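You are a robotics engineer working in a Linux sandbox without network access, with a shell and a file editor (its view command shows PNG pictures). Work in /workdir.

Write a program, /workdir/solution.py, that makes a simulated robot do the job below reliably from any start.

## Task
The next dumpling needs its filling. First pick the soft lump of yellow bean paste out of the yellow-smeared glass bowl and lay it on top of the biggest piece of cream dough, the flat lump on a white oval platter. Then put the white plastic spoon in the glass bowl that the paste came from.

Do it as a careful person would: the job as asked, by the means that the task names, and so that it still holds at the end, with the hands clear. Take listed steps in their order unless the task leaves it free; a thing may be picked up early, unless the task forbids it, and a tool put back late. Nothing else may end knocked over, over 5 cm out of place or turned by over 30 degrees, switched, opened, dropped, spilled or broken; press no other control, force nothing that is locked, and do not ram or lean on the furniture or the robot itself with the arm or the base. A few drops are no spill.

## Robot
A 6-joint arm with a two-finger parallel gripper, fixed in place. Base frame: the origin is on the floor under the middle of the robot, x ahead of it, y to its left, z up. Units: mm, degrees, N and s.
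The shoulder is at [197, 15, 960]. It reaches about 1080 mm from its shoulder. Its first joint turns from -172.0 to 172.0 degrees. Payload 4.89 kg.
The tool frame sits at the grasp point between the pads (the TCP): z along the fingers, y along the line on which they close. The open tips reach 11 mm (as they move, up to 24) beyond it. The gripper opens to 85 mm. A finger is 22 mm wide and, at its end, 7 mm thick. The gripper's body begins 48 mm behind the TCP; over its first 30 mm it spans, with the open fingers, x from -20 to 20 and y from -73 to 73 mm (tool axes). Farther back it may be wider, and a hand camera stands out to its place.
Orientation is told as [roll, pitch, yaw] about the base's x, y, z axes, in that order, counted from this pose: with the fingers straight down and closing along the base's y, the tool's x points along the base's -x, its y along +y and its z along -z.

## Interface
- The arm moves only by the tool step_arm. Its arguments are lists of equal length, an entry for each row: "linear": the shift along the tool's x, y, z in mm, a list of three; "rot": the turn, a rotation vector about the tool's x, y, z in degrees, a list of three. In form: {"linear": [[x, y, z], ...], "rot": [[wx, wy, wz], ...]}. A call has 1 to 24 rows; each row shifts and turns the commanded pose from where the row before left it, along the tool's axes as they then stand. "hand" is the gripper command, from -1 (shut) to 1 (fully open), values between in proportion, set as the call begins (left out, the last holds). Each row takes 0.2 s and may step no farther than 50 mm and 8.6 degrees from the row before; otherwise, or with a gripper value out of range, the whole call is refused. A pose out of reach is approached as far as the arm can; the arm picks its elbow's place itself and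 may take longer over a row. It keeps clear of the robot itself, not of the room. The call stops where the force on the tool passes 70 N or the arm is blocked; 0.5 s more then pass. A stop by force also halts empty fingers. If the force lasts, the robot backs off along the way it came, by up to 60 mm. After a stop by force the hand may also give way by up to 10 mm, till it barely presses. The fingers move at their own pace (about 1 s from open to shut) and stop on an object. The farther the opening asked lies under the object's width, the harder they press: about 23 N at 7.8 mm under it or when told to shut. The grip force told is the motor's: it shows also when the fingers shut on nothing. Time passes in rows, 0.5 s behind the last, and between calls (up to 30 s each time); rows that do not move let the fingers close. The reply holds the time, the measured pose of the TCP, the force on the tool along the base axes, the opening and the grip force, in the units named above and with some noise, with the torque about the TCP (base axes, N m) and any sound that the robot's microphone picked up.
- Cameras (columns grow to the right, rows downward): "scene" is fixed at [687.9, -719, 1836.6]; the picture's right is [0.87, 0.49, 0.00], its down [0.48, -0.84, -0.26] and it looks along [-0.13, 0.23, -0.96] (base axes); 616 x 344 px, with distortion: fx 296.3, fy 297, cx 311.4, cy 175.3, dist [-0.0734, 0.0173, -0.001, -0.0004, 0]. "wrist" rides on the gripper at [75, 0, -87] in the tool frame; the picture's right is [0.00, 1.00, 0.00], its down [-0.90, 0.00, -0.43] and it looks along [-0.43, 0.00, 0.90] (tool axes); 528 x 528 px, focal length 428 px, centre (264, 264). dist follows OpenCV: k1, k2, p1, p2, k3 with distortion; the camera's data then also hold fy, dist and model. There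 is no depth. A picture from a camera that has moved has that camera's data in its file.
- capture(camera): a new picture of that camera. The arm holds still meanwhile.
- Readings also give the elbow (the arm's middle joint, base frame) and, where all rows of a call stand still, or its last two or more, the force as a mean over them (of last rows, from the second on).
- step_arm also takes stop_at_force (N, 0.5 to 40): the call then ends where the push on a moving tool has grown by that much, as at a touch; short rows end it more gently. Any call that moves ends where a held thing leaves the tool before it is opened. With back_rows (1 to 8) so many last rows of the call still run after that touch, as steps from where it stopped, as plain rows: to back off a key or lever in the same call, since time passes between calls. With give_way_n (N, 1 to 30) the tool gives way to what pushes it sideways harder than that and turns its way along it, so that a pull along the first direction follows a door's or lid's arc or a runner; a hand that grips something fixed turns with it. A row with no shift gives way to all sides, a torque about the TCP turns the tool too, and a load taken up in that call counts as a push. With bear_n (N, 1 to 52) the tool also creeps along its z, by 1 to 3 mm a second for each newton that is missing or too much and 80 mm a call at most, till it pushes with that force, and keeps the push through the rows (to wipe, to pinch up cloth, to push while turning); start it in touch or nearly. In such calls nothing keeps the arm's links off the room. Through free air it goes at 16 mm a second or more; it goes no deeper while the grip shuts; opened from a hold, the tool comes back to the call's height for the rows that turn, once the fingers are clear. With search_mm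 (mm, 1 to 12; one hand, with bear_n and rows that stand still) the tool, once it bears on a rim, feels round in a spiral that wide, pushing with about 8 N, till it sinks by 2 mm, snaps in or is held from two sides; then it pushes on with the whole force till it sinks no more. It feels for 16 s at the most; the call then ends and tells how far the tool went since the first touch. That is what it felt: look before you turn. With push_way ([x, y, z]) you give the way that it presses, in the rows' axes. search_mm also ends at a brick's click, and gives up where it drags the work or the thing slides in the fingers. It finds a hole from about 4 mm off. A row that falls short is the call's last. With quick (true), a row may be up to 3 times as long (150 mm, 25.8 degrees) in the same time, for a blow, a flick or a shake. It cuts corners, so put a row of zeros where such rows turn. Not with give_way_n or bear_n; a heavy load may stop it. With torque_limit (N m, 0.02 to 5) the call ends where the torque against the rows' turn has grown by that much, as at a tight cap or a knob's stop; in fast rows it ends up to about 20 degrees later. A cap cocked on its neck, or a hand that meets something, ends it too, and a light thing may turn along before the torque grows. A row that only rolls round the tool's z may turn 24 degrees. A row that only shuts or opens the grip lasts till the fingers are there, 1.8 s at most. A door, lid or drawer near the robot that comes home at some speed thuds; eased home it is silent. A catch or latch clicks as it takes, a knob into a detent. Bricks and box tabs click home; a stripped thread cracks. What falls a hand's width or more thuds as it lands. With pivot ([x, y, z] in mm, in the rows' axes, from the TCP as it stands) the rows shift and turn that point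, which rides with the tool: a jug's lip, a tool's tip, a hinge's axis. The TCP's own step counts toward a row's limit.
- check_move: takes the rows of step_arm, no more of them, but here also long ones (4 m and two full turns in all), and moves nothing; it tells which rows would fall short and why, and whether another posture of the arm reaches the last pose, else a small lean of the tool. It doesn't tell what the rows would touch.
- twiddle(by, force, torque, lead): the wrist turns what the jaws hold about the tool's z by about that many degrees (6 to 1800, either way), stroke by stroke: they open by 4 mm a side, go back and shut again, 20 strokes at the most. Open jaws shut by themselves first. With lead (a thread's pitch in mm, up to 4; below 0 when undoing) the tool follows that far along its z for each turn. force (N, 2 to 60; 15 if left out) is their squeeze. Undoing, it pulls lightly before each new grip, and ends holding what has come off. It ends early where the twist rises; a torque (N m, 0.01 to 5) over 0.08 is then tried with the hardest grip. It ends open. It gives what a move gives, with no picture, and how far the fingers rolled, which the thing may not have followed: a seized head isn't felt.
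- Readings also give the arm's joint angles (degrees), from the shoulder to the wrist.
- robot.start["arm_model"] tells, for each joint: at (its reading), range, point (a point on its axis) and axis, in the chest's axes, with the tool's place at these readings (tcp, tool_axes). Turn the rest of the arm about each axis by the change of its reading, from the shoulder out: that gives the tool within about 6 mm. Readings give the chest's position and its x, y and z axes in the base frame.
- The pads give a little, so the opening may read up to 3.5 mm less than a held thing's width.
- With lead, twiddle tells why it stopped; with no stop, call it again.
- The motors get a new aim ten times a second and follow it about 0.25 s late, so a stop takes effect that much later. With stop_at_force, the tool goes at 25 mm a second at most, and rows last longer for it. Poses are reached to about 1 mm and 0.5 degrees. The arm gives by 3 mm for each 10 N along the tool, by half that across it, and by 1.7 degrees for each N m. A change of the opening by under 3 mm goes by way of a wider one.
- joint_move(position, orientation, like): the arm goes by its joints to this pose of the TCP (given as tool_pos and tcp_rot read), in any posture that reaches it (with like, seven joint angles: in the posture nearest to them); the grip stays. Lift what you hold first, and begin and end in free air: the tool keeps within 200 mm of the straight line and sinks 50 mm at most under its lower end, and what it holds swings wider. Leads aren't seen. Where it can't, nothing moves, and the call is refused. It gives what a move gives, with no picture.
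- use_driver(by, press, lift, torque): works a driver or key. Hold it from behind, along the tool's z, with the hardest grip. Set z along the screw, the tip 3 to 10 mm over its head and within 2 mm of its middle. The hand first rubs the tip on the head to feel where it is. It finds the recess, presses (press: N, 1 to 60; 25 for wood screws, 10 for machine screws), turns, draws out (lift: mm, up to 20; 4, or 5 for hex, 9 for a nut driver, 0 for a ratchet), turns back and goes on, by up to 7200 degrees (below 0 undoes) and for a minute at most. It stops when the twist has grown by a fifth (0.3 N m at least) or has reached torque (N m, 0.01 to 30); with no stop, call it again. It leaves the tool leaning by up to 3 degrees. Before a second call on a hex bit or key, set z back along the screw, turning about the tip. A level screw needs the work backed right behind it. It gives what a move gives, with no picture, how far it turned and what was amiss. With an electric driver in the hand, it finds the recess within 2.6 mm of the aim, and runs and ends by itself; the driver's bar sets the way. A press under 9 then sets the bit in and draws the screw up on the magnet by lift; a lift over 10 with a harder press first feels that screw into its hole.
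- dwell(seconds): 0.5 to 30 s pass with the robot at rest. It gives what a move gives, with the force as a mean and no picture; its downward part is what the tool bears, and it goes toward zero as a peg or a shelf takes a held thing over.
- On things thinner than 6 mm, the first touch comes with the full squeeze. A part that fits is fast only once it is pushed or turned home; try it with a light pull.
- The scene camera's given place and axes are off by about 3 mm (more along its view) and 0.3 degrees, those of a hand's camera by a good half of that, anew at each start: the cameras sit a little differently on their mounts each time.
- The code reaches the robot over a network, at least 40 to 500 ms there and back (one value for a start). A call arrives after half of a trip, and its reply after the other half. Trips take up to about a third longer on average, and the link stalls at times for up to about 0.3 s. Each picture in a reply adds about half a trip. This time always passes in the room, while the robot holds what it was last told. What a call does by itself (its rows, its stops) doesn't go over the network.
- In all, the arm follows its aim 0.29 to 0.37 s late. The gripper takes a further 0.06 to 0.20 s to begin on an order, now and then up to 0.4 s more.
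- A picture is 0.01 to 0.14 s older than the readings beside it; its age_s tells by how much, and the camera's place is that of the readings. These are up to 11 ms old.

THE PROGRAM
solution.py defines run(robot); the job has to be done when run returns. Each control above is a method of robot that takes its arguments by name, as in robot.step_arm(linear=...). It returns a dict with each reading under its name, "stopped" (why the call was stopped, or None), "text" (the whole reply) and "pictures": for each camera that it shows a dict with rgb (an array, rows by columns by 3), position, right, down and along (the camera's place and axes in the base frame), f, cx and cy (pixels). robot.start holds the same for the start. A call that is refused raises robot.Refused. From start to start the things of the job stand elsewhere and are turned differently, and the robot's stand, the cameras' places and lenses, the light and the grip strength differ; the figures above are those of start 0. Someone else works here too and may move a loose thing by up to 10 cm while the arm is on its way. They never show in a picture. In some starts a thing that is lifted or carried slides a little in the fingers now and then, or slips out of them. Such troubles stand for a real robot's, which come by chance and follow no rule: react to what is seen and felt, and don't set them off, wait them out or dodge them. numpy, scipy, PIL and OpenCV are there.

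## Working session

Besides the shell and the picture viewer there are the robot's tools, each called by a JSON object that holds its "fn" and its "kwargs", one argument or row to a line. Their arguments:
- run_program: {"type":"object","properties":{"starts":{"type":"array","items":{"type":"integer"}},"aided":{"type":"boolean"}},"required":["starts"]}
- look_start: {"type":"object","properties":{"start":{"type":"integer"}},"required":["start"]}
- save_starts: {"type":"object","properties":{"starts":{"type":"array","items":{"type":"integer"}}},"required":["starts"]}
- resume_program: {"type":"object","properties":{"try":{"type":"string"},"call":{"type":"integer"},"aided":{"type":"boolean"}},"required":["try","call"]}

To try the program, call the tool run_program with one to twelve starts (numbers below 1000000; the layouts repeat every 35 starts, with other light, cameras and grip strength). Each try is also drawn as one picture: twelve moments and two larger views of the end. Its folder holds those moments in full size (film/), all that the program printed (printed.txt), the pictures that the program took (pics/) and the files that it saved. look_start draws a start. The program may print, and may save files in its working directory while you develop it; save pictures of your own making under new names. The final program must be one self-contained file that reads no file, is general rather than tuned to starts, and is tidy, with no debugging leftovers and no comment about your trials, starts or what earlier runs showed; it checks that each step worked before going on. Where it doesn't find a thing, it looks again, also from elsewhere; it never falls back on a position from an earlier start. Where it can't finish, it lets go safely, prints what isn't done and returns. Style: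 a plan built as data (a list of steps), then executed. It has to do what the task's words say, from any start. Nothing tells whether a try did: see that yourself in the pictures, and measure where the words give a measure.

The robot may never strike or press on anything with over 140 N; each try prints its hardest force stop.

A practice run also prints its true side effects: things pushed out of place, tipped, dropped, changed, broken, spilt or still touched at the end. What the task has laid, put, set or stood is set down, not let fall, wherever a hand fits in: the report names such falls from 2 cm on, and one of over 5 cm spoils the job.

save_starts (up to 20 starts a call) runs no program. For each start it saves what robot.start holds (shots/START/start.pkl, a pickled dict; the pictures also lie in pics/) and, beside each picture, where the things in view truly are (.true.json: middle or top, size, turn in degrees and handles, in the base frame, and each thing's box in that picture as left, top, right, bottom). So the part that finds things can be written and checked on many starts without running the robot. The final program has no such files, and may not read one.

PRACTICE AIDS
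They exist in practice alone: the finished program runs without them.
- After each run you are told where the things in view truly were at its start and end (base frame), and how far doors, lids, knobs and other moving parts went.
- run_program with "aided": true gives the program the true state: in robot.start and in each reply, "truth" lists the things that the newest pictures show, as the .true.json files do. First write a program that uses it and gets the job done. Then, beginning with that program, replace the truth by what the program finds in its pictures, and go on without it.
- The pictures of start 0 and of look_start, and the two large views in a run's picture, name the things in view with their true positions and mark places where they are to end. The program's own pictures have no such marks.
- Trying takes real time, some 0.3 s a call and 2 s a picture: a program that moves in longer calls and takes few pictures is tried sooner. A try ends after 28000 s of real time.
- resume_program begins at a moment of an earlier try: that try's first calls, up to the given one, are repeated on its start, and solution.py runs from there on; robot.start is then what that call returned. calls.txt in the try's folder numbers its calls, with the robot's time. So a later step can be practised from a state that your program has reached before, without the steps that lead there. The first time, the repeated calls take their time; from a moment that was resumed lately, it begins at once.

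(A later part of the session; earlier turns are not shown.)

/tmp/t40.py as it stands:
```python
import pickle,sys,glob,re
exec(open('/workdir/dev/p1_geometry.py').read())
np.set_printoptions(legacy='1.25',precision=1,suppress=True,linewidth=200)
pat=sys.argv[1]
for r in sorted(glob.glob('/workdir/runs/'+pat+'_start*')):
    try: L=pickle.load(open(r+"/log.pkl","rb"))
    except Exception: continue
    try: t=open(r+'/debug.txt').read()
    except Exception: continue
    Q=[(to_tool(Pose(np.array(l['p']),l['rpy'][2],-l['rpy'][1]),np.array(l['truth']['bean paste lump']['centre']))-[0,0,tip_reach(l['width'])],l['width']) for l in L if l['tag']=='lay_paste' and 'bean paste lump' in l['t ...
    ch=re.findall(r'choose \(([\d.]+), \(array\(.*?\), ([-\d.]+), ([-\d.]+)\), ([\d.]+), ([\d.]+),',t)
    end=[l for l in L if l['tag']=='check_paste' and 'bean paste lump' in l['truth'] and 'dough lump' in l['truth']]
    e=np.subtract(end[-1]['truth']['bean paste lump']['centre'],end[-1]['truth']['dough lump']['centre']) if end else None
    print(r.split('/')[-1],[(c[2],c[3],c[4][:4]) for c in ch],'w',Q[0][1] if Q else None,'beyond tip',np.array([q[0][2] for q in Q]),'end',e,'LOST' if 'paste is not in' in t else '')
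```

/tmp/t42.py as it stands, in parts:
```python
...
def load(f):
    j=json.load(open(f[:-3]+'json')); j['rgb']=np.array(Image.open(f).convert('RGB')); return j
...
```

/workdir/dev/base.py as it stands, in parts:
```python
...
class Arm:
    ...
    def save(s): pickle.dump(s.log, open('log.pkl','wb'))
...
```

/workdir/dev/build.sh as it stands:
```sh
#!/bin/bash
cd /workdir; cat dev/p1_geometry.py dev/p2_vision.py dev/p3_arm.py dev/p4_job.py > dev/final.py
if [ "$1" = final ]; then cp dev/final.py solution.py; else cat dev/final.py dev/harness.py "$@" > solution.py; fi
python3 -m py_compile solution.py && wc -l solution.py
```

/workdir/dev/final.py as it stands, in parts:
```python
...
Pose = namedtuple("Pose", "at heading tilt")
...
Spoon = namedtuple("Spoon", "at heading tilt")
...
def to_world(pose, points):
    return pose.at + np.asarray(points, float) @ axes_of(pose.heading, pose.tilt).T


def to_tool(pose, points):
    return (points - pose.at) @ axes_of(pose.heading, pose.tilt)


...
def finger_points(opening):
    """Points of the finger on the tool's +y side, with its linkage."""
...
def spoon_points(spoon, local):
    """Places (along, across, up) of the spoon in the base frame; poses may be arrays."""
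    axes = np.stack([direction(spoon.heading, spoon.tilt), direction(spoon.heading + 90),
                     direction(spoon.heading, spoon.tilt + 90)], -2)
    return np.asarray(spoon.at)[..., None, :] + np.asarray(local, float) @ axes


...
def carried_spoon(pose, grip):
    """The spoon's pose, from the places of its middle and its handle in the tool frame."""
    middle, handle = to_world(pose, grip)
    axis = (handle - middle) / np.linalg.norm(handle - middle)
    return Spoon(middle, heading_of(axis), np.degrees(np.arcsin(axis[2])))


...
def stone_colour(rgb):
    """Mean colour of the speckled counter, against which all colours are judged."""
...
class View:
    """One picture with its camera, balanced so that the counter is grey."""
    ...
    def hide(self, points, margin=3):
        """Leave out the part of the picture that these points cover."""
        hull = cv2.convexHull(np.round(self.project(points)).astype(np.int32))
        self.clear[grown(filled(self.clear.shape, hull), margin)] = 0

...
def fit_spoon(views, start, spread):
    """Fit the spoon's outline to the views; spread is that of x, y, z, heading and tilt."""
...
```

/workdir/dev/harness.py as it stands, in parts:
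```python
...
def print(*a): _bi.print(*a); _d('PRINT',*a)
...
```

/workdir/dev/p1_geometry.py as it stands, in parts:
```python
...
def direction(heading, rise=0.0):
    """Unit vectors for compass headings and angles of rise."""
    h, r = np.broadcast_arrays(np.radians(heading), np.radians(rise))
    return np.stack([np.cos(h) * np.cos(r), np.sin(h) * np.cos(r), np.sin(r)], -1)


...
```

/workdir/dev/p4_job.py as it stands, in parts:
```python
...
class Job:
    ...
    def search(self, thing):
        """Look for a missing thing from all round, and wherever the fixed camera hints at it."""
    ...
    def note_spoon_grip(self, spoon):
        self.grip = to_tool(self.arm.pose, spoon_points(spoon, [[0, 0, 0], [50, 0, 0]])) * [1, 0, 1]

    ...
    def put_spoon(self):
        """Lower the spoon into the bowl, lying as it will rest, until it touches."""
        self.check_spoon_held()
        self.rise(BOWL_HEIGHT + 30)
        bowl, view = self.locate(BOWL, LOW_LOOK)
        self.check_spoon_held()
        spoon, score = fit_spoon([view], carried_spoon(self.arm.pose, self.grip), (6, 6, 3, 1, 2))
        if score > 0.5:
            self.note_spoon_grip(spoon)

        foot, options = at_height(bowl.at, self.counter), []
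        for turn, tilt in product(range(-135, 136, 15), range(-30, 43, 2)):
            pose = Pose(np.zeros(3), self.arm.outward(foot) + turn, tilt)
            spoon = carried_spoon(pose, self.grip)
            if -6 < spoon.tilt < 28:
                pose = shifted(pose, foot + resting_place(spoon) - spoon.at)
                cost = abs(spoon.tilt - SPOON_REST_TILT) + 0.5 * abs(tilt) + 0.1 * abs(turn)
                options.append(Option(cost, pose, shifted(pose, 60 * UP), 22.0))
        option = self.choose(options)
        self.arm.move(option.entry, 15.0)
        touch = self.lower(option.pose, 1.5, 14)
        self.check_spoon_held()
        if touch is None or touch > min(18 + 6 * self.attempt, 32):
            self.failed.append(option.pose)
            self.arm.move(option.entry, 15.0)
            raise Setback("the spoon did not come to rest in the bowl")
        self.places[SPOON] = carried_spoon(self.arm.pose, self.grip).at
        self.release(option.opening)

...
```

```bash
cd /workdir; python3 /tmp/t40.py "065"; grep -n "" runs/065_start116/debug.txt | sed -n '/grip_spoon/,$p' | cut -c1-210 | tail -62; cut -c1-200 runs/065_start47/debug.txt | grep -v "spot\|find_rims" | sed -n 12,75p
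```

```text
065_start116 [('0.0', '32.2', '18.7')] w 18.9 beyond tip [-3.7 -3.6 -3.7] end [-3. -2. 11.] 
065_start121 [('0.0', '32.2', '18.7')] w 19.0 beyond tip [-3.3 -3.7 -3.4] end [-4. -3. 11.] 
065_start124 [('25.0', '33.3', '18.7'), ('0.0', '32.6', '19.1')] w 19.7 beyond tip [-3.4 -3.6 -3.9] end [-3. -1. 11.] 
065_start125 [('30.0', '47.1', '30.4'), ('0.0', '32.6', '19.0')] w 19.5 beyond tip [-4.4 -4.4 -4.1] end [-4. -1. 11.] 
065_start47 [('30.0', '46.3', '30.6'), ('5.0', '35.0', '21.2'), ('5.0', '35.7', '19.7')] w 21.1 beyond tip [71.6 -3.6 -2.8 -2.6] end [-3. -4. 11.] LOST
065_start8 [('-5.0', '47.7', '30.7'), ('5.0', '32.5', '19.0')] w 19.8 beyond tip [-3.8 -2.7 -3. ] end [ 0.  0. 11.] 
80:37 PIC 12 wrist grip_spoon/hover/view_of
81:       fit_spoon (1, (array([ 859.9, -297.6,  825.2]), 6.0, 13.6), 0.92)
82:38 t=83.7 grip_spoon/lower/feel/send 13 {'stop_at_force': 3.5} [855.0, -297.8, 852.7] [-0.2, -27.2, 5.8] w 27.6 0.0 F [0.3, -0.4, -1.1]  
83:39 t=86.6 grip_spoon/lower/feel/send 13 {'stop_at_force': 2.5} [854.3, -299.1, 837.9] [-0.1, -27.2, 5.8] w 27.6 0.0 F [-0.2, -0.8, -0.3] stopped in row 10: the force on the tool changed by as much as was ask
84:       lower -1.9382589753595312
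85:40 t=88.2 grip_spoon/move/send 3 {} [854.5, -299.4, 839.2] [0.3, -27.5, 5.6] w 27.6 0.1 F [-0.2, 1.1, 0.4]  
86:41 t=89.9 grip_spoon/set_opening 1 {'hand': -1.0} [854.5, -299.4, 839.2] [0.3, -27.5, 5.6] w 10.1 33.5 F [0.4, 0.2, 0.7]  
87:42 t=91.9 lift_spoon/move/send 5 {} [857.2, -298.1, 853.8] [0.3, -27.5, 5.6] w 10.1 33.8 F [0.0, 0.1, -0.2]  
88:43 t=94.1 lift_spoon/rise/move/send 6 {} [824.4, -302.7, 919.4] [0.3, -27.5, 5.6] w 10.1 33.7 F [-0.2, -0.8, 0.3]  
89:44 t=99.3 put_spoon/locate/look/travel/move/send 21 {} [711.0, -742.9, 939.2] [0.2, -27.9, -49.0] w 9.9 33.5 F [-1.0, 0.0, 0.6]  
90:45 PIC 13 wrist put_spoon/locate/look/view_of
91:      TRUE plastic spoon [713.0, -744.0, 922.0] 132.0 14
92:       find_rims [(array([ 728.6, -761. ]), 0.087)]
93:       spot ('paste bowl', array([ 727.1, -761. ,  864.1]), 120, '->', (array([ 728.6, -761. ,  864.1]),))
94:       fit_spoon (1, (array([ 721.1, -751.3,  932.3]), -49.8, 6.1), 0.63)
95:       choose (17.8, (array([ 725.5, -757.5,  838.1]), -48.7, 34.0), 22.0, None, 'counter', 800.1)
96:46 t=102.7 put_spoon/move/send 6 {} [725.9, -755.6, 896.9] [0.6, -34.0, -49.2] w 9.9 34.3 F [-0.2, -0.2, 0.0]  
97:47 t=105.5 put_spoon/lower/feel/send 12 {'stop_at_force': 2.5} [724.8, -756.8, 862.8] [0.6, -33.9, -49.3] w 9.9 33.8 F [-0.5, -1.3, 0.2] stopped in row 9: the force on the tool changed by as much as was aske
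98:       lower 24.745681167535167
99:48 t=107.5 put_spoon/move/send 5 {} [727.1, -757.4, 897.6] [-0.3, -33.8, -48.2] w 9.9 33.6 F [-0.7, -0.3, 0.9]  
100:PRINT put spoon: the spoon did not come to rest in the bowl
101:49 t=109.3 put_spoon/rise/move/send 4 {} [716.8, -746.5, 919.3] [-0.3, -33.8, -48.2] w 9.9 33.4 F [-0.2, -0.1, -0.7]  
102:50 t=110.8 put_spoon/locate/look/travel/move/send 3 {} [715.8, -744.2, 939.2] [-0.3, -28.1, -48.3] w 9.9 34.2 F [0.1, -0.7, 0.2]  
103:51 PIC 14 wrist put_spoon/locate/look/view_of
104:      TRUE plastic spoon [717.0, -746.0, 922.0] 132.0 14
105:       find_rims [(array([ 727.1, -759.5]), 0.086)]
106:       spot ('paste bowl', array([ 728.6, -761. ,  864.1]), 120, '->', (array([ 727.1, -759.5,  864.1]),))
107:       fit_spoon (1, (array([ 723.5, -749.7,  935.9]), -49.3, 3.4), 0.65)
108:       choose (24.7, (array([ 722.9, -758.1,  834.5]), -18.7, 32.0), 22.0, None, 'counter', 800.1)
109:52 t=114.8 put_spoon/move/send 7 {} [724.6, -755.7, 894.7] [-0.2, -31.9, -18.3] w 9.9 33.5 F [-0.7, 0.1, 0.4]  
110:53 t=117.7 put_spoon/lower/feel/send 12 {'stop_at_force': 2.5} [725.2, -757.0, 858.8] [-0.2, -31.9, -18.3] w 9.9 33.5 F [0.2, -0.2, 0.8] stopped in row 10: the force on the tool changed by as much as was as
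111:       lower 24.278608804846726
112:54 t=119.7 put_spoon/move/send 5 {} [722.8, -759.4, 894.3] [-0.2, -31.9, -18.3] w 9.9 33.5 F [0.6, 0.9, 0.0]  
113:PRINT put spoon: the spoon did not come to rest in the bowl
114:55 t=121.5 put_spoon/rise/move/send 4 {} [707.7, -753.9, 920.9] [-0.2, -31.9, -18.3] w 9.9 33.9 F [0.5, 0.1, 1.1]  
115:56 t=123.8 put_spoon/locate/look/travel/move/send 7 {} [715.2, -746.3, 941.9] [0.0, -25.1, -48.7] w 9.9 33.9 F [0.1, 0.5, 1.5]  
116:57 PIC 15 wrist put_spoon/locate/look/view_of
117:      TRUE plastic spoon [716.0, -747.0, 925.0] 132.0 10
118:      TRUE glass paste bowl [723.0, -757.0, 832.0] -174.0 0
119:       find_rims [(array([ 724.1, -759.5]), 0.083)]
120:       spot ('paste bowl', array([ 727.1, -759.5,  864.1]), 120, '->', (array([ 724.1, -759.5,  864.1]),))
121:       fit_spoon (1, (array([ 722.2, -750.7,  938.8]), -49.5, -0.9), 0.64)
122:       choose (25.0, (array([ 723.6, -757.2,  833. ]), -78.8, 34.0), 22.0, None, 'counter', 800.1)
123:58 t=127.7 put_spoon/move/send 7 {} [724.2, -757.8, 893.7] [0.0, -34.0, -78.9] w 9.8 34.0 F [0.6, -0.6, 0.0]  
124:59 t=130.3 put_spoon/lower/feel/send 12 {'stop_at_force': 2.5} [722.4, -758.0, 862.1] [-0.1, -34.0, -78.9] w 9.8 33.7 F [0.0, 0.0, -0.4] stopped in row 9: the force on the tool changed by as much as was ask
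125:       lower 29.123040336231497
126:60 t=131.9 put_spoon/release/set_opening 1 {'hand': -0.48} [723.3, -758.5, 862.5] [0.0, -34.0, -78.9] w 21.9 0.1 F [-0.3, 0.5, 0.4]  
127:61 t=134.6 put_spoon/release/rise/move/send 9 {} [713.0, -702.8, 946.7] [0.0, -34.0, -78.9] w 21.9 0.1 F [0.1, -0.3, -0.4]  
128:62 t=137.0 check_spoon/lies_at/locate/look/travel/move/send 7 {} [663.4, -699.3, 1038.7] [0.0, -18.9, -48.9] w 21.9 0.0 F [0.2, -0.1, -0.8]  
129:63 PIC 16 wrist check_spoon/lies_at/locate/look/view_of
130:      TRUE plastic spoon [724.0, -765.0, 831.0] 101.0 10
131:       fit_spoon (1, (array([ 716.6, -757.1,  850. ]), -76.6, 3.6), 0.74)
132:       spot ('spoon', array([ 724. , -766.2,  860.3]), 120, '->', (array([ 716.6, -757.1,  850. ]), -76.6, 3.6))
133:       find_rims [(array([ 722.6, -756.5]), 0.182)]
134:       spot ('paste bowl', array([ 724.1, -759.5,  864.1]), 120, '->', (array([ 722.6, -756.5,  864.1]),))
135:       resting [ 725.2 -766.8  832.1]
136:64 t=142.0 check_paste/lies_at/locate/look/travel/move/send 13 {} [737.1, -274.0, 1017.7] [-0.1, 4.9, -22.3] w 21.9 0.1 F [0.4, -0.1, -0.1]  
137:65 PIC 17 wrist check_paste/lies_at/locate/look/view_of
138:       spot ('bean paste', array([ 744.3, -279.3,  822.6]), 120, '->', (array([ 744.4, -279.2,  822.6]),))
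139:       spot ('big piece of dough', array([ 745.2, -278.1,  812.1]), 120, '->', (array([ 745.3, -278.4,  812.1]),))
140:       resting [ 744.4 -279.2  822.6]
141:PRINT Done: the paste lies on the dough and the spoon in the paste bowl.
5 t=13.8 grip_paste/pinch/locate/look/travel/move/send 4 {} [679.8, -574.8, 1000.9] [-0.1, -1.0, -42.7] w 85.0 0.0 F [0.3, 0.4, 0.1]  
6 PIC 2 wrist grip_paste/pinch/locate/look/view_of
7 t=15.9 grip_paste/pinch/second_look/look_past_glass/look/travel/move/send 4 {} [729.5, -525.1, 1003.0] [-0.1, -1.0, -42.7] w 85.0 0.0 F [0.1, -0.1, 0.2]  
8 PIC 3 wrist grip_paste/pinch/second_look/look_past_glass/look/view_of
       find_lump (array([ 704.1, -594.5,  805.5]), 25, '->', (array([ 703.9, -594.3,  805.5]),), array([21.6, 36.7]))
       crossing (array([ 704. , -594.5,  805.3]), 0.2712322649447278)
       choose (69.3, (array([ 706.7, -589.4,  825.6]), 242.0, 30.0), 46.3, 30.649901920534706, 'counter', 800.0)
9 t=18.9 grip_paste/pinch/hover/set_opening 1 {'hand': 0.09} [729.5, -525.2, 1003.1] [-0.1, -1.0, -42.7] w 46.6 0.0 F [-0.1, 0.3, 0.4]  
10 t=22.5 grip_paste/pinch/hover/move/send 14 {} [732.8, -538.7, 934.6] [0.1, -30.0, -117.8] w 46.6 0.0 F [-0.4, -0.4, 1.0]  
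11 t=26.3 grip_paste/pinch/hover/feel/send 15 {'stop_at_force': 4.0} [718.7, -568.2, 880.3] [0.1, -30.0, -117.8] w 46.6 0.0 F [0.1, 0.0, 0.0]  
12 PIC 4 wrist grip_paste/pinch/hover/view_of
       find_lump (array([ 704. , -594.5,  805.3]), 10, '->', (array([ 706.3, -591.5,  805.3]),), array([29. , 36.2]))
13 t=29.7 grip_paste/pinch/lower/feel/send 12 {'stop_at_force': 3.5} [708.6, -587.0, 837.9] [0.1, -30.0, -117.8] w 46.6 0.1 F [-0.9, 1.1, -1.0]  
14 t=32.2 grip_paste/pinch/lower/feel/send 16 {'stop_at_force': 2.5} [709.1, -586.5, 824.2] [0.0, -30.0, -117.8] w 46.1 0.0 F [-0.2, 0.1, -0.1] stopped in row 10: the force on the tool changed by as m
       lower -1.4288310998700808
15 t=33.6 grip_paste/pinch/move/send 3 {} [709.3, -586.4, 827.2] [0.1, -30.0, -117.8] w 46.3 0.0 F [0.0, -0.4, 0.2]  
16 t=35.0 grip_paste/pinch/close_softly/set_opening 1 {'hand': -0.24} [709.3, -586.4, 827.2] [0.1, -30.0, -117.8] w 32.6 0.2 F [0.2, 0.2, 0.1]  
17 t=36.2 grip_paste/pinch/close_softly/set_opening 1 {'hand': -0.02} [709.3, -586.4, 827.2] [0.1, -30.0, -117.8] w 41.2 0.1 F [0.1, 0.1, 0.2]  
18 t=42.0 grip_paste/pinch/close_softly/set_opening 1 {'hand': -0.28} [709.3, -586.4, 827.2] [0.1, -30.0, -117.8] w 30.4 0.4 F [0.2, 0.2, 0.7]  
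19 t=46.0 grip_paste/feel/send 16 {'stop_at_force': 4.0} [774.4, -578.4, 828.2] [0.1, -30.0, -117.8] w 30.4 0.0 F [0.0, -0.7, -0.4]  
20 t=47.4 grip_paste/release/set_opening 1 {'hand': 0.09} [774.3, -578.5, 828.2] [0.1, -30.0, -117.8] w 46.4 0.0 F [0.1, 1.2, -0.4]  
21 t=50.4 grip_paste/release/rise/move/send 11 {} [805.4, -519.6, 944.3] [0.1, -30.0, -117.8] w 46.4 0.0 F [-0.1, -0.8, 0.1]  
22 t=54.0 grip_paste/pinch/locate/look/travel/move/send 14 {} [743.3, -552.9, 998.0] [0.2, -3.9, -39.4] w 46.4 0.1 F [-0.6, -0.2, 0.1]  
23 PIC 5 wrist grip_paste/pinch/locate/look/view_of
      TRUE bean paste lump [721.0, -599.0, 805.0] None None
24 t=55.9 grip_paste/pinch/locate/look/travel/move/send 4 {} [695.8, -580.4, 999.4] [0.1, -1.0, -42.7] w 46.4 0.0 F [-0.4, 0.4, 0.1]  
25 PIC 6 wrist grip_paste/pinch/locate/look/view_of
26 t=57.9 grip_paste/pinch/second_look/look_past_glass/look/travel/move/send 4 {} [743.8, -527.9, 999.1] [0.1, -1.0, -42.6] w 46.4 0.2 F [-0.4, 0.4, 0.2]  
27 PIC 7 wrist grip_paste/pinch/second_look/look_past_glass/look/view_of
       find_lump (array([ 719. , -598.9,  805.5]), 25, '->', (array([ 719. , -598.5,  805.5]),), array([35.3, 24.2]))
       crossing (array([ 719.2, -599.1,  804.4]), 0.18719779538695255)
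       choose (37.0, (array([ 718.7, -599.3,  823.9]), 24.0, 5.0), 35.0, 21.206368386961277, 'counter', 800.0)
28 t=59.8 grip_paste/pinch/hover/set_opening 1 {'hand': -0.18} [743.7, -528.0, 999.4] [0.1, -1.0, -42.6] w 35.0 0.1 F [-0.4, 0.4, -0.2]  
29 t=63.0 grip_paste/pinch/hover/move/send 12 {} [709.3, -604.2, 943.5] [-0.2, -5.0, 23.8] w 35.0 0.0 F [0.6, 0.1, 0.0]  
30 t=66.6 grip_paste/pinch/hover/feel/send 14 {'stop_at_force': 4.0} [714.3, -602.9, 885.2] [-0.2, -5.0, 23.8] w 35.0 0.0 F [-0.1, 0.1, -1.1]  
31 PIC 8 wrist grip_paste/pinch/hover/view_of
       find_lump (array([ 719.2, -599.1,  804.4]), 10, '->', (array([ 727.9, -597.9,  804.4]),), array([22.2, 21.8]))
32 t=70.2 grip_paste/pinch/lower/feel/send 13 {'stop_at_force': 3.5} [722.7, -597.9, 836.1] [-0.2, -5.0, 23.8] w 35.0 0.1 F [0.6, 0.0, 0.6]  
33 t=72.6 grip_paste/pinch/lower/feel/send 16 {'stop_at_force': 2.5} [722.8, -598.8, 823.9] [-0.2, -5.0, 23.8] w 35.0 0.1 F [0.0, -0.2, 0.6] stopped in row 9: the force on the tool changed by as much 
       lower 0.011472141037415895
34 t=74.0 grip_paste/pinch/move/send 3 {} [723.6, -599.7, 825.9] [0.3, -4.8, 23.8] w 35.0 0.1 F [0.7, 0.1, 0.0]  
35 t=75.5 grip_paste/pinch/close_softly/set_opening 1 {'hand': -0.5} [723.6, -599.7, 825.9] [0.3, -4.8, 23.8] w 21.1 0.1 F [-0.4, 0.4, -0.1]  
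36 t=78.3 lay_paste/rise/move/send 10 {} [716.0, -601.6, 900.6] [0.3, -4.8, 23.8] w 21.1 0.1 F [-0.2, 0.4, 0.4]  
37 PIC 9 wrist lay_paste/paste_in_hand/view_of
       find_lump (array([ 715.6, -599.8,  880.2]), 18, '->', None, None)
PRINT lay paste: the bean paste is not in the hand
38 t=80.3 check_paste/lies_at/rise/move/send 5 {} [712.3, -602.3, 942.4] [0.3, -4.8, 23.8] w 21.1 0.0 F [0.5, 0.0, 0.3]  
39 t=83.5 check_paste/lies_at/locate/look/travel/move/send 12 {} [693.9, -581.8, 999.8] [0.1, -0.6, -42.7] w 21.1 0.2 F [-1.0, -0.7, 0.1]  
40 PIC 10 wrist check_paste/lies_at/locate/look/view_of
PRINT check paste: the paste does not lie on the dough
41 t=85.2 grip_paste/pinch/locate/look/travel/move/send 3 {} [696.4, -579.6, 999.8] [0.1, -0.6, -42.6] w 21.1 0.0 F [-0.3, -0.1, 0.3]  
42 PIC 11 wrist grip_paste/pinch/locate/look/view_of
43 t=87.2 grip_paste/pinch/second_look/look_past_glass/look/travel/move/send 4 {} [742.1, -527.4, 996.9] [0.1, -0.6, -42.6] w 21.1 0.1 F [-0.5, 0.1, 1.1]  
44 PIC 12 wrist grip_paste/pinch/second_look/look_past_glass/look/view_of
       find_lump (array([ 719. , -599.4,  805.5]), 25, '->', (array([ 719.1, -598.7,  805.5]),), array([35.3, 24.4]))
       crossing (array([ 719.5, -599.9,  802.9]), 0.28320147560846526)
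       choose (43.2, (array([ 719. , -600.2,  822.5]), 31.0, 5.0), 35.7, 19.752474985394258, 'counter', 800.0)
45 t=89.3 grip_paste/pinch/hover/set_opening 1 {'hand': -0.16} [742.0, -527.6, 996.9] [0.1, -0.6, -42.1] w 35.3 0.0 F [0.5, -0.8, 0.7]  
46 t=92.7 grip_paste/pinch/hover/move/send 13 {} [709.9, -603.4, 944.3] [0.2, -5.0, 30.8] w 35.3 0.1 F [-0.6, -0.3, 0.4]  
47 t=96.5 grip_paste/pinch/hover/feel/send 15 {'stop_at_force': 4.0} [716.5, -603.0, 884.9] [0.2, -5.0, 30.8] w 35.3 0.2 F [-0.1, 0.0, -0.4]  
48 PIC 13 wrist grip_paste/pinch/hover/view_of
       find_lump (array([ 719.5, -599.9,  802.9]), 10, '->', (array([ 728.9, -598.2,  802.9]),), array([22.7, 21.8]))
49 t=100.1 grip_paste/pinch/lower/feel/send 13 {'stop_at_force': 3.5} [722.7, -599.3, 834.5] [0.2, -5.0, 30.8] w 35.3 0.0 F [0.1, 0.0, -0.2]  
50 t=102.4 grip_paste/pinch/lower/feel/send 16 {'stop_at_force': 2.5} [722.8, -599.2, 823.8] [0.2, -4.9, 30.8] w 35.3 0.0 F [0.6, 0.3, -0.2] stopped in row 8: the force on the tool changed by as much 
```

```bash
cd /workdir; cat > /tmp/t50.py <<'E'
import pickle,sys,glob,re
exec(open('/workdir/dev/p1_geometry.py').read())
np.set_printoptions(legacy='1.25',precision=1,suppress=True,linewidth=200)
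for r in sorted(glob.glob('/workdir/runs/0[3-6]*_start*')):
    try: t=open(r+'/debug.txt').read()
    except Exception: continue
    for m in re.finditer(r'PIC (\d+) wrist put_spoon/locate/look/view_of\n((?: .*\n)+)(?:\d+ t=.*\n)+\s+lower (\S+)',t):
        b=m.group(2)
        tr=re.search(r'TRUE plastic spoon \[(.*?)\] (\S+) (\S+)',b); f=re.search(r'fit_spoon \(1, \(array\(\[(.*?)\]\), (\S+), (\S+)\), (\S+)\)',b)
        if not(tr and f): continue
        T=np.array(eval('['+tr.group(1)+']')); F=np.array(eval('['+f.group(1)+']'))
        h=float(f.group(2)); d=F-T
        print(r.split('/')[-1],'along %.1f up %.1f'%(d@direction(h),d[2]),'tilt',f.group(3),tr.group(3),'score',f.group(4),'touch',m.group(3)[:5])
E
python3 /tmp/t50.py | tail -70; python3 - <<'E'
import pickle,numpy as np
from PIL import Image
L=pickle.load(open('/workdir/runs/065_start116/log.pkl','rb'))
M=pickle.load(open('/workdir/runs/065_start121/log.pkl','rb'))
ims=[L[13]['pic']['rgb'],[l for l in M if l['tag']=='put_spoon'][0]['pic']['rgb']]
Image.fromarray(np.hstack(ims).astype('uint8')).save('/tmp/a.png')
E
```

```text
040_start25 along -4.6 up 4.3 tilt -3.6 7 score 0.69 touch 6.964
040_start29 along 1.4 up 3.9 tilt 7.3 11 score 0.64 touch 2.655
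040_start30 along 1.2 up -5.8 tilt 2.1 4 score 0.35 touch 5.791
044_start25 along -3.2 up 5.6 tilt 10.0 9 score 0.7 touch 5.410
044_start28 along -1.1 up 4.1 tilt 6.5 4 score 0.43 touch 5.077
045_start10 along 3.9 up -6.5 tilt -17.2 22 score 0.7 touch 0.466
045_start33 along -1.4 up 3.6 tilt 11.3 9 score 0.79 touch 1.403
046_start14 along 1.6 up -1.2 tilt -2.1 5 score 0.81 touch 1.717
046_start2 along 3.6 up -3.0 tilt -6.0 7 score 0.77 touch 3.017
046_start8 along 2.9 up -0.7 tilt 3.0 2 score 0.6 touch 0.572
047_start10 along 2.4 up -2.7 tilt -2.2 6 score 0.66 touch -2.58
047_start15 along -0.4 up 2.7 tilt 0.2 3 score 0.7 touch 1.269
047_start2 along 11.1 up 2.4 tilt -0.1 7 score 0.53 touch 8.275
047_start20 along 2.7 up 3.1 tilt -19.6 23 score 0.75 touch 2.599
047_start25 along 3.3 up -1.2 tilt 14.7 8 score 0.6 touch -3.81
047_start7 along -1.4 up 3.6 tilt 9.0 6 score 0.76 touch 2.491
065_start116 along 10.8 up 10.3 tilt 6.1 14 score 0.63 touch 24.74
065_start116 along 7.0 up 13.9 tilt 3.4 14 score 0.65 touch 24.27
065_start116 along 6.8 up 13.8 tilt -0.9 10 score 0.64 touch 29.12
065_start121 along 4.7 up 0.9 tilt 10.5 9 score 0.5 touch 2.917
065_start124 along -3.7 up 4.7 tilt 17.4 15 score 0.69 touch 2.508
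065_start125 along -2.3 up 4.7 tilt 3.3 5 score 0.66 touch 4.438
065_start47 along -0.7 up -2.1 tilt -0.1 4 score 0.64 touch -0.70
065_start8 along 2.4 up -1.9 tilt 1.1 6 score 0.63 touch -2.37
```

View /tmp/a.png

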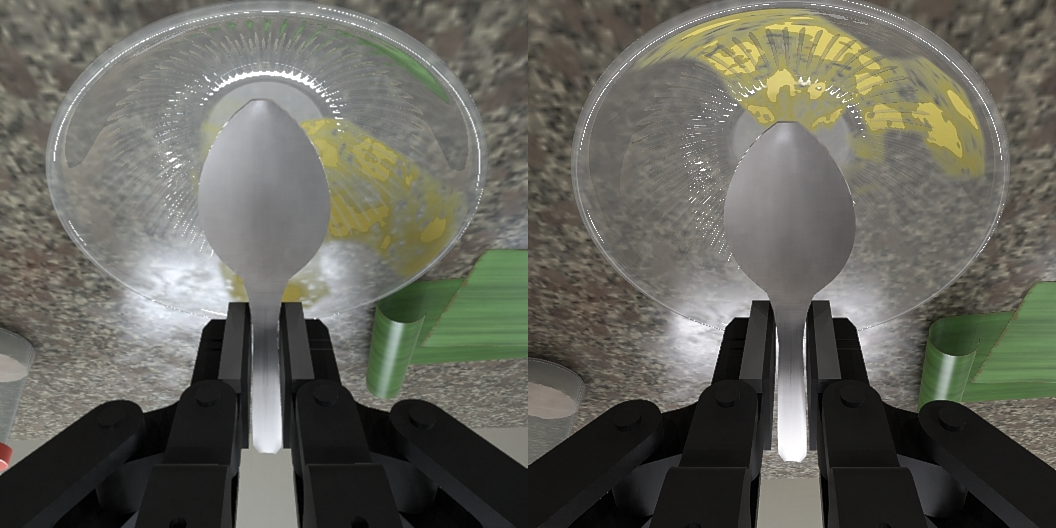

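```bash
cd /workdir; cat > /tmp/t51.py <<'E'
import pickle,sys,glob,re
exec(open('/workdir/dev/final.py').read())
np.set_printoptions(legacy='1.25',precision=1,suppress=True,linewidth=200)
D=[]
for r in sorted(glob.glob('/workdir/runs/0[3-6]*_start*')):
    try: t=open(r+'/debug.txt').read(); L=pickle.load(open(r+'/log.pkl','rb'))
    except Exception: continue
    stone=stone_colour([l for l in L if l['cam']=='wrist'][0]['pic']['rgb']) if L else None
    for m in re.finditer(r'PIC (\d+) wrist put_spoon/locate/look/view_of\n',t):
        pre=t[:m.start()]
        hv=list(re.finditer(r'grip_spoon/hover/view_of\n(?:      TRUE.*\n)*\s+fit_spoon \(1, \(array\(\[(.*?)\]\), (\S+), (\S+)\), (\S+)\)',pre))
        so=list(re.finditer(r"grip_spoon/set_opening 1 \{'hand': -1.0\} (\[.*?\]) (\[.*?\])",pre))
        if not hv or not so: continue
        sp=Spoon(np.array(eval('['+hv[-1].group(1)+']')),float(hv[-1].group(2)),float(hv[-1].group(3)))
        p,o=eval(so[-1].group(1)),eval(so[-1].group(2))
        grip=to_tool(Pose(np.array(p),o[2],-o[1]),spoon_points(sp,[[0,0,0],[50,0,0]]))*[1,0,1]
        l=L[int(m.group(1))]
        if l['width']<3: continue
        pose=Pose(np.array(l['p']),l['rpy'][2],-l['rpy'][1])
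        T=l['truth'].get('plastic spoon')
        if not T or np.linalg.norm(np.subtract(T['centre'],l['p']))>70: continue
        D.append((r.split('/')[-1],l,stone,pose,grip,T))
pickle.dump([(a,b,c,tuple(d),e,f) for a,b,c,d,e,f in D],open('/tmp/held.pkl','wb'))
print(len(D))
E
python3 /tmp/t51.py; cat > /tmp/t52.py <<'E'
import pickle
exec(open('/workdir/dev/final.py').read())
np.set_printoptions(legacy='1.25',precision=1,suppress=True,linewidth=200)
for n,l,stone,pose,grip,T in pickle.load(open('/tmp/held.pkl','rb')):
    pose=Pose(*pose); v=View(l['pic'],stone)
    for side in (1,-1): v.hide(to_world(pose,finger_points(l['width'])*[1,side,1]))
    prior=carried_spoon(pose,grip)
    out=[]
    for spread in ((.7,.7,.7,.5,.5),(6,6,3,1,2)):
        f,s=fit_spoon([v],prior,spread); d=f.at-T['centre']
        out.append('al %5.1f up %5.1f tilt %5.1f s %.2f'%(d@direction(f.heading),d[2],f.tilt,s))
    print('%-14s'%n,' | '.join(out),'| true tilt',T['tilt'])
E
python3 /tmp/t52.py
```

```text
Traceback (most recent call last):
  File "/tmp/t51.py", line 8, in <module>
    stone=stone_colour([l for l in L if l['cam']=='wrist'][0]['pic']['rgb']) if L else None
                                        ~^^^^^^^
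KeyError: 'cam'
Traceback (most recent call last):
  File "/tmp/t52.py", line 4, in <module>
    for n,l,stone,pose,grip,T in pickle.load(open('/tmp/held.pkl','rb')):
                                             ~~~~^^^^^^^^^^^^^^^^^^^^^^
FileNotFoundError: [Errno 2] No such file or directory: '/tmp/held.pkl'
```

```bash
cd /workdir; sed -i "s/    stone=stone_colour(\[l for l in L if l\['cam'\]=='wrist'\]/    if not L or 'cam' not in L[0]: continue\n    stone=stone_colour([l for l in L if l['cam']=='wrist']/" /tmp/t51.py; python3 /tmp/t51.py; python3 /tmp/t52.py
```

```text
24
040_start25    al  -2.7 up   9.0 tilt  -1.3 s 0.51 | al  -4.1 up   3.5 tilt  -3.3 s 0.70 | true tilt 7
040_start29    al   3.1 up   5.1 tilt   7.2 s 0.43 | al   1.5 up   3.9 tilt   7.6 s 0.64 | true tilt 11
040_start30    al  -1.7 up   3.0 tilt   1.9 s 0.22 | al   1.9 up  -7.6 tilt   0.8 s 0.38 | true tilt 4
044_start25    al  -3.6 up   5.6 tilt  10.5 s 0.64 | al  -2.9 up   5.3 tilt  10.0 s 0.70 | true tilt 9
044_start28    al  -2.9 up   6.7 tilt   6.1 s 0.42 | al  -1.4 up   4.9 tilt   7.0 s 0.43 | true tilt 4
045_start10    al  -1.9 up   5.2 tilt -20.5 s 0.34 | al   3.7 up  -6.2 tilt -17.3 s 0.70 | true tilt 22
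045_start33    al   1.0 up   3.4 tilt  10.4 s 0.60 | al   0.9 up   2.7 tilt  11.0 s 0.73 | true tilt 9
046_start14    al   1.9 up  -2.0 tilt  -3.0 s 0.70 | al   1.5 up  -1.1 tilt  -2.3 s 0.80 | true tilt 5
046_start2     al   2.6 up  -1.6 tilt  -4.5 s 0.72 | al   4.6 up  -3.8 tilt  -6.0 s 0.77 | true tilt 7
046_start8     al   1.9 up   1.6 tilt   4.1 s 0.51 | al   2.9 up  -0.3 tilt   4.4 s 0.60 | true tilt 2
047_start10    al   5.2 up   1.2 tilt  -3.7 s 0.30 | al   0.5 up  -2.6 tilt  -0.8 s 0.67 | true tilt 6
047_start15    al  -1.5 up   4.2 tilt   0.1 s 0.61 | al  -0.8 up   0.8 tilt   1.4 s 0.66 | true tilt 3
047_start2     al   3.0 up  -0.0 tilt  -4.6 s 0.38 | al  11.3 up   1.9 tilt  -1.1 s 0.53 | true tilt 7
047_start20    al   4.6 up   1.8 tilt -19.6 s 0.61 | al   2.5 up   3.6 tilt -19.9 s 0.74 | true tilt 23
047_start25    al  -0.6 up   3.5 tilt  12.0 s 0.26 | al   3.3 up  -1.3 tilt  14.7 s 0.60 | true tilt 8
047_start7     al  -2.3 up   5.2 tilt   9.2 s 0.71 | al  -0.8 up   3.6 tilt   8.8 s 0.76 | true tilt 6
065_start116   al   2.5 up   2.6 tilt  14.5 s 0.21 | al  10.3 up  10.4 tilt   6.1 s 0.63 | true tilt 14
065_start116   al   2.9 up   4.0 tilt  13.8 s 0.22 | al  11.3 up   9.2 tilt   7.2 s 0.59 | true tilt 14
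065_start116   al   2.5 up   1.3 tilt  11.4 s 0.30 | al  15.6 up   5.0 tilt   5.1 s 0.56 | true tilt 10
065_start121   al  -0.9 up   3.5 tilt   9.2 s 0.21 | al   3.5 up  -0.3 tilt  12.0 s 0.48 | true tilt 9
065_start124   al  -0.5 up   3.8 tilt  14.9 s 0.54 | al  -3.8 up   4.9 tilt  17.4 s 0.70 | true tilt 15
065_start125   al  -0.5 up   4.3 tilt   1.9 s 0.29 | al  -2.3 up   4.7 tilt   3.2 s 0.67 | true tilt 5
065_start47    al  -0.8 up   2.0 tilt   0.9 s 0.57 | al  -1.2 up  -1.2 tilt  -0.7 s 0.66 | true tilt 4
065_start8     al   1.7 up   0.8 tilt   4.3 s 0.56 | al   1.4 up  -2.8 tilt  -1.2 s 0.62 | true tilt 6
```

```bash
cd /workdir; python3 - <<'E'
p='dev/p4_job.py'; s=open(p).read()
a="""        if score > 0.5:
            self.note_spoon_grip(spoon)
"""
b="""        if score > (0.5 if self.attempt else 0.68):     # against glass, a faint fit misleads
            self.note_spoon_grip(spoon)
"""
assert s.count(a)==1
open(p,'w').write(s.replace(a,b))
E
dev/build.sh; cp solution.py /tmp/with_harness.py; dev/build.sh final; awk 'length>100' solution.py; python3 -m pyflakes solution.py 2>&1 | head; md5sum solution.py; cp solution.py dev/final_v2.py
```

```text
1224 solution.py
1177 solution.py
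python3.13: No module named pyflakes
b01620144b6c8797deff2d5c3074b523  solution.py
```

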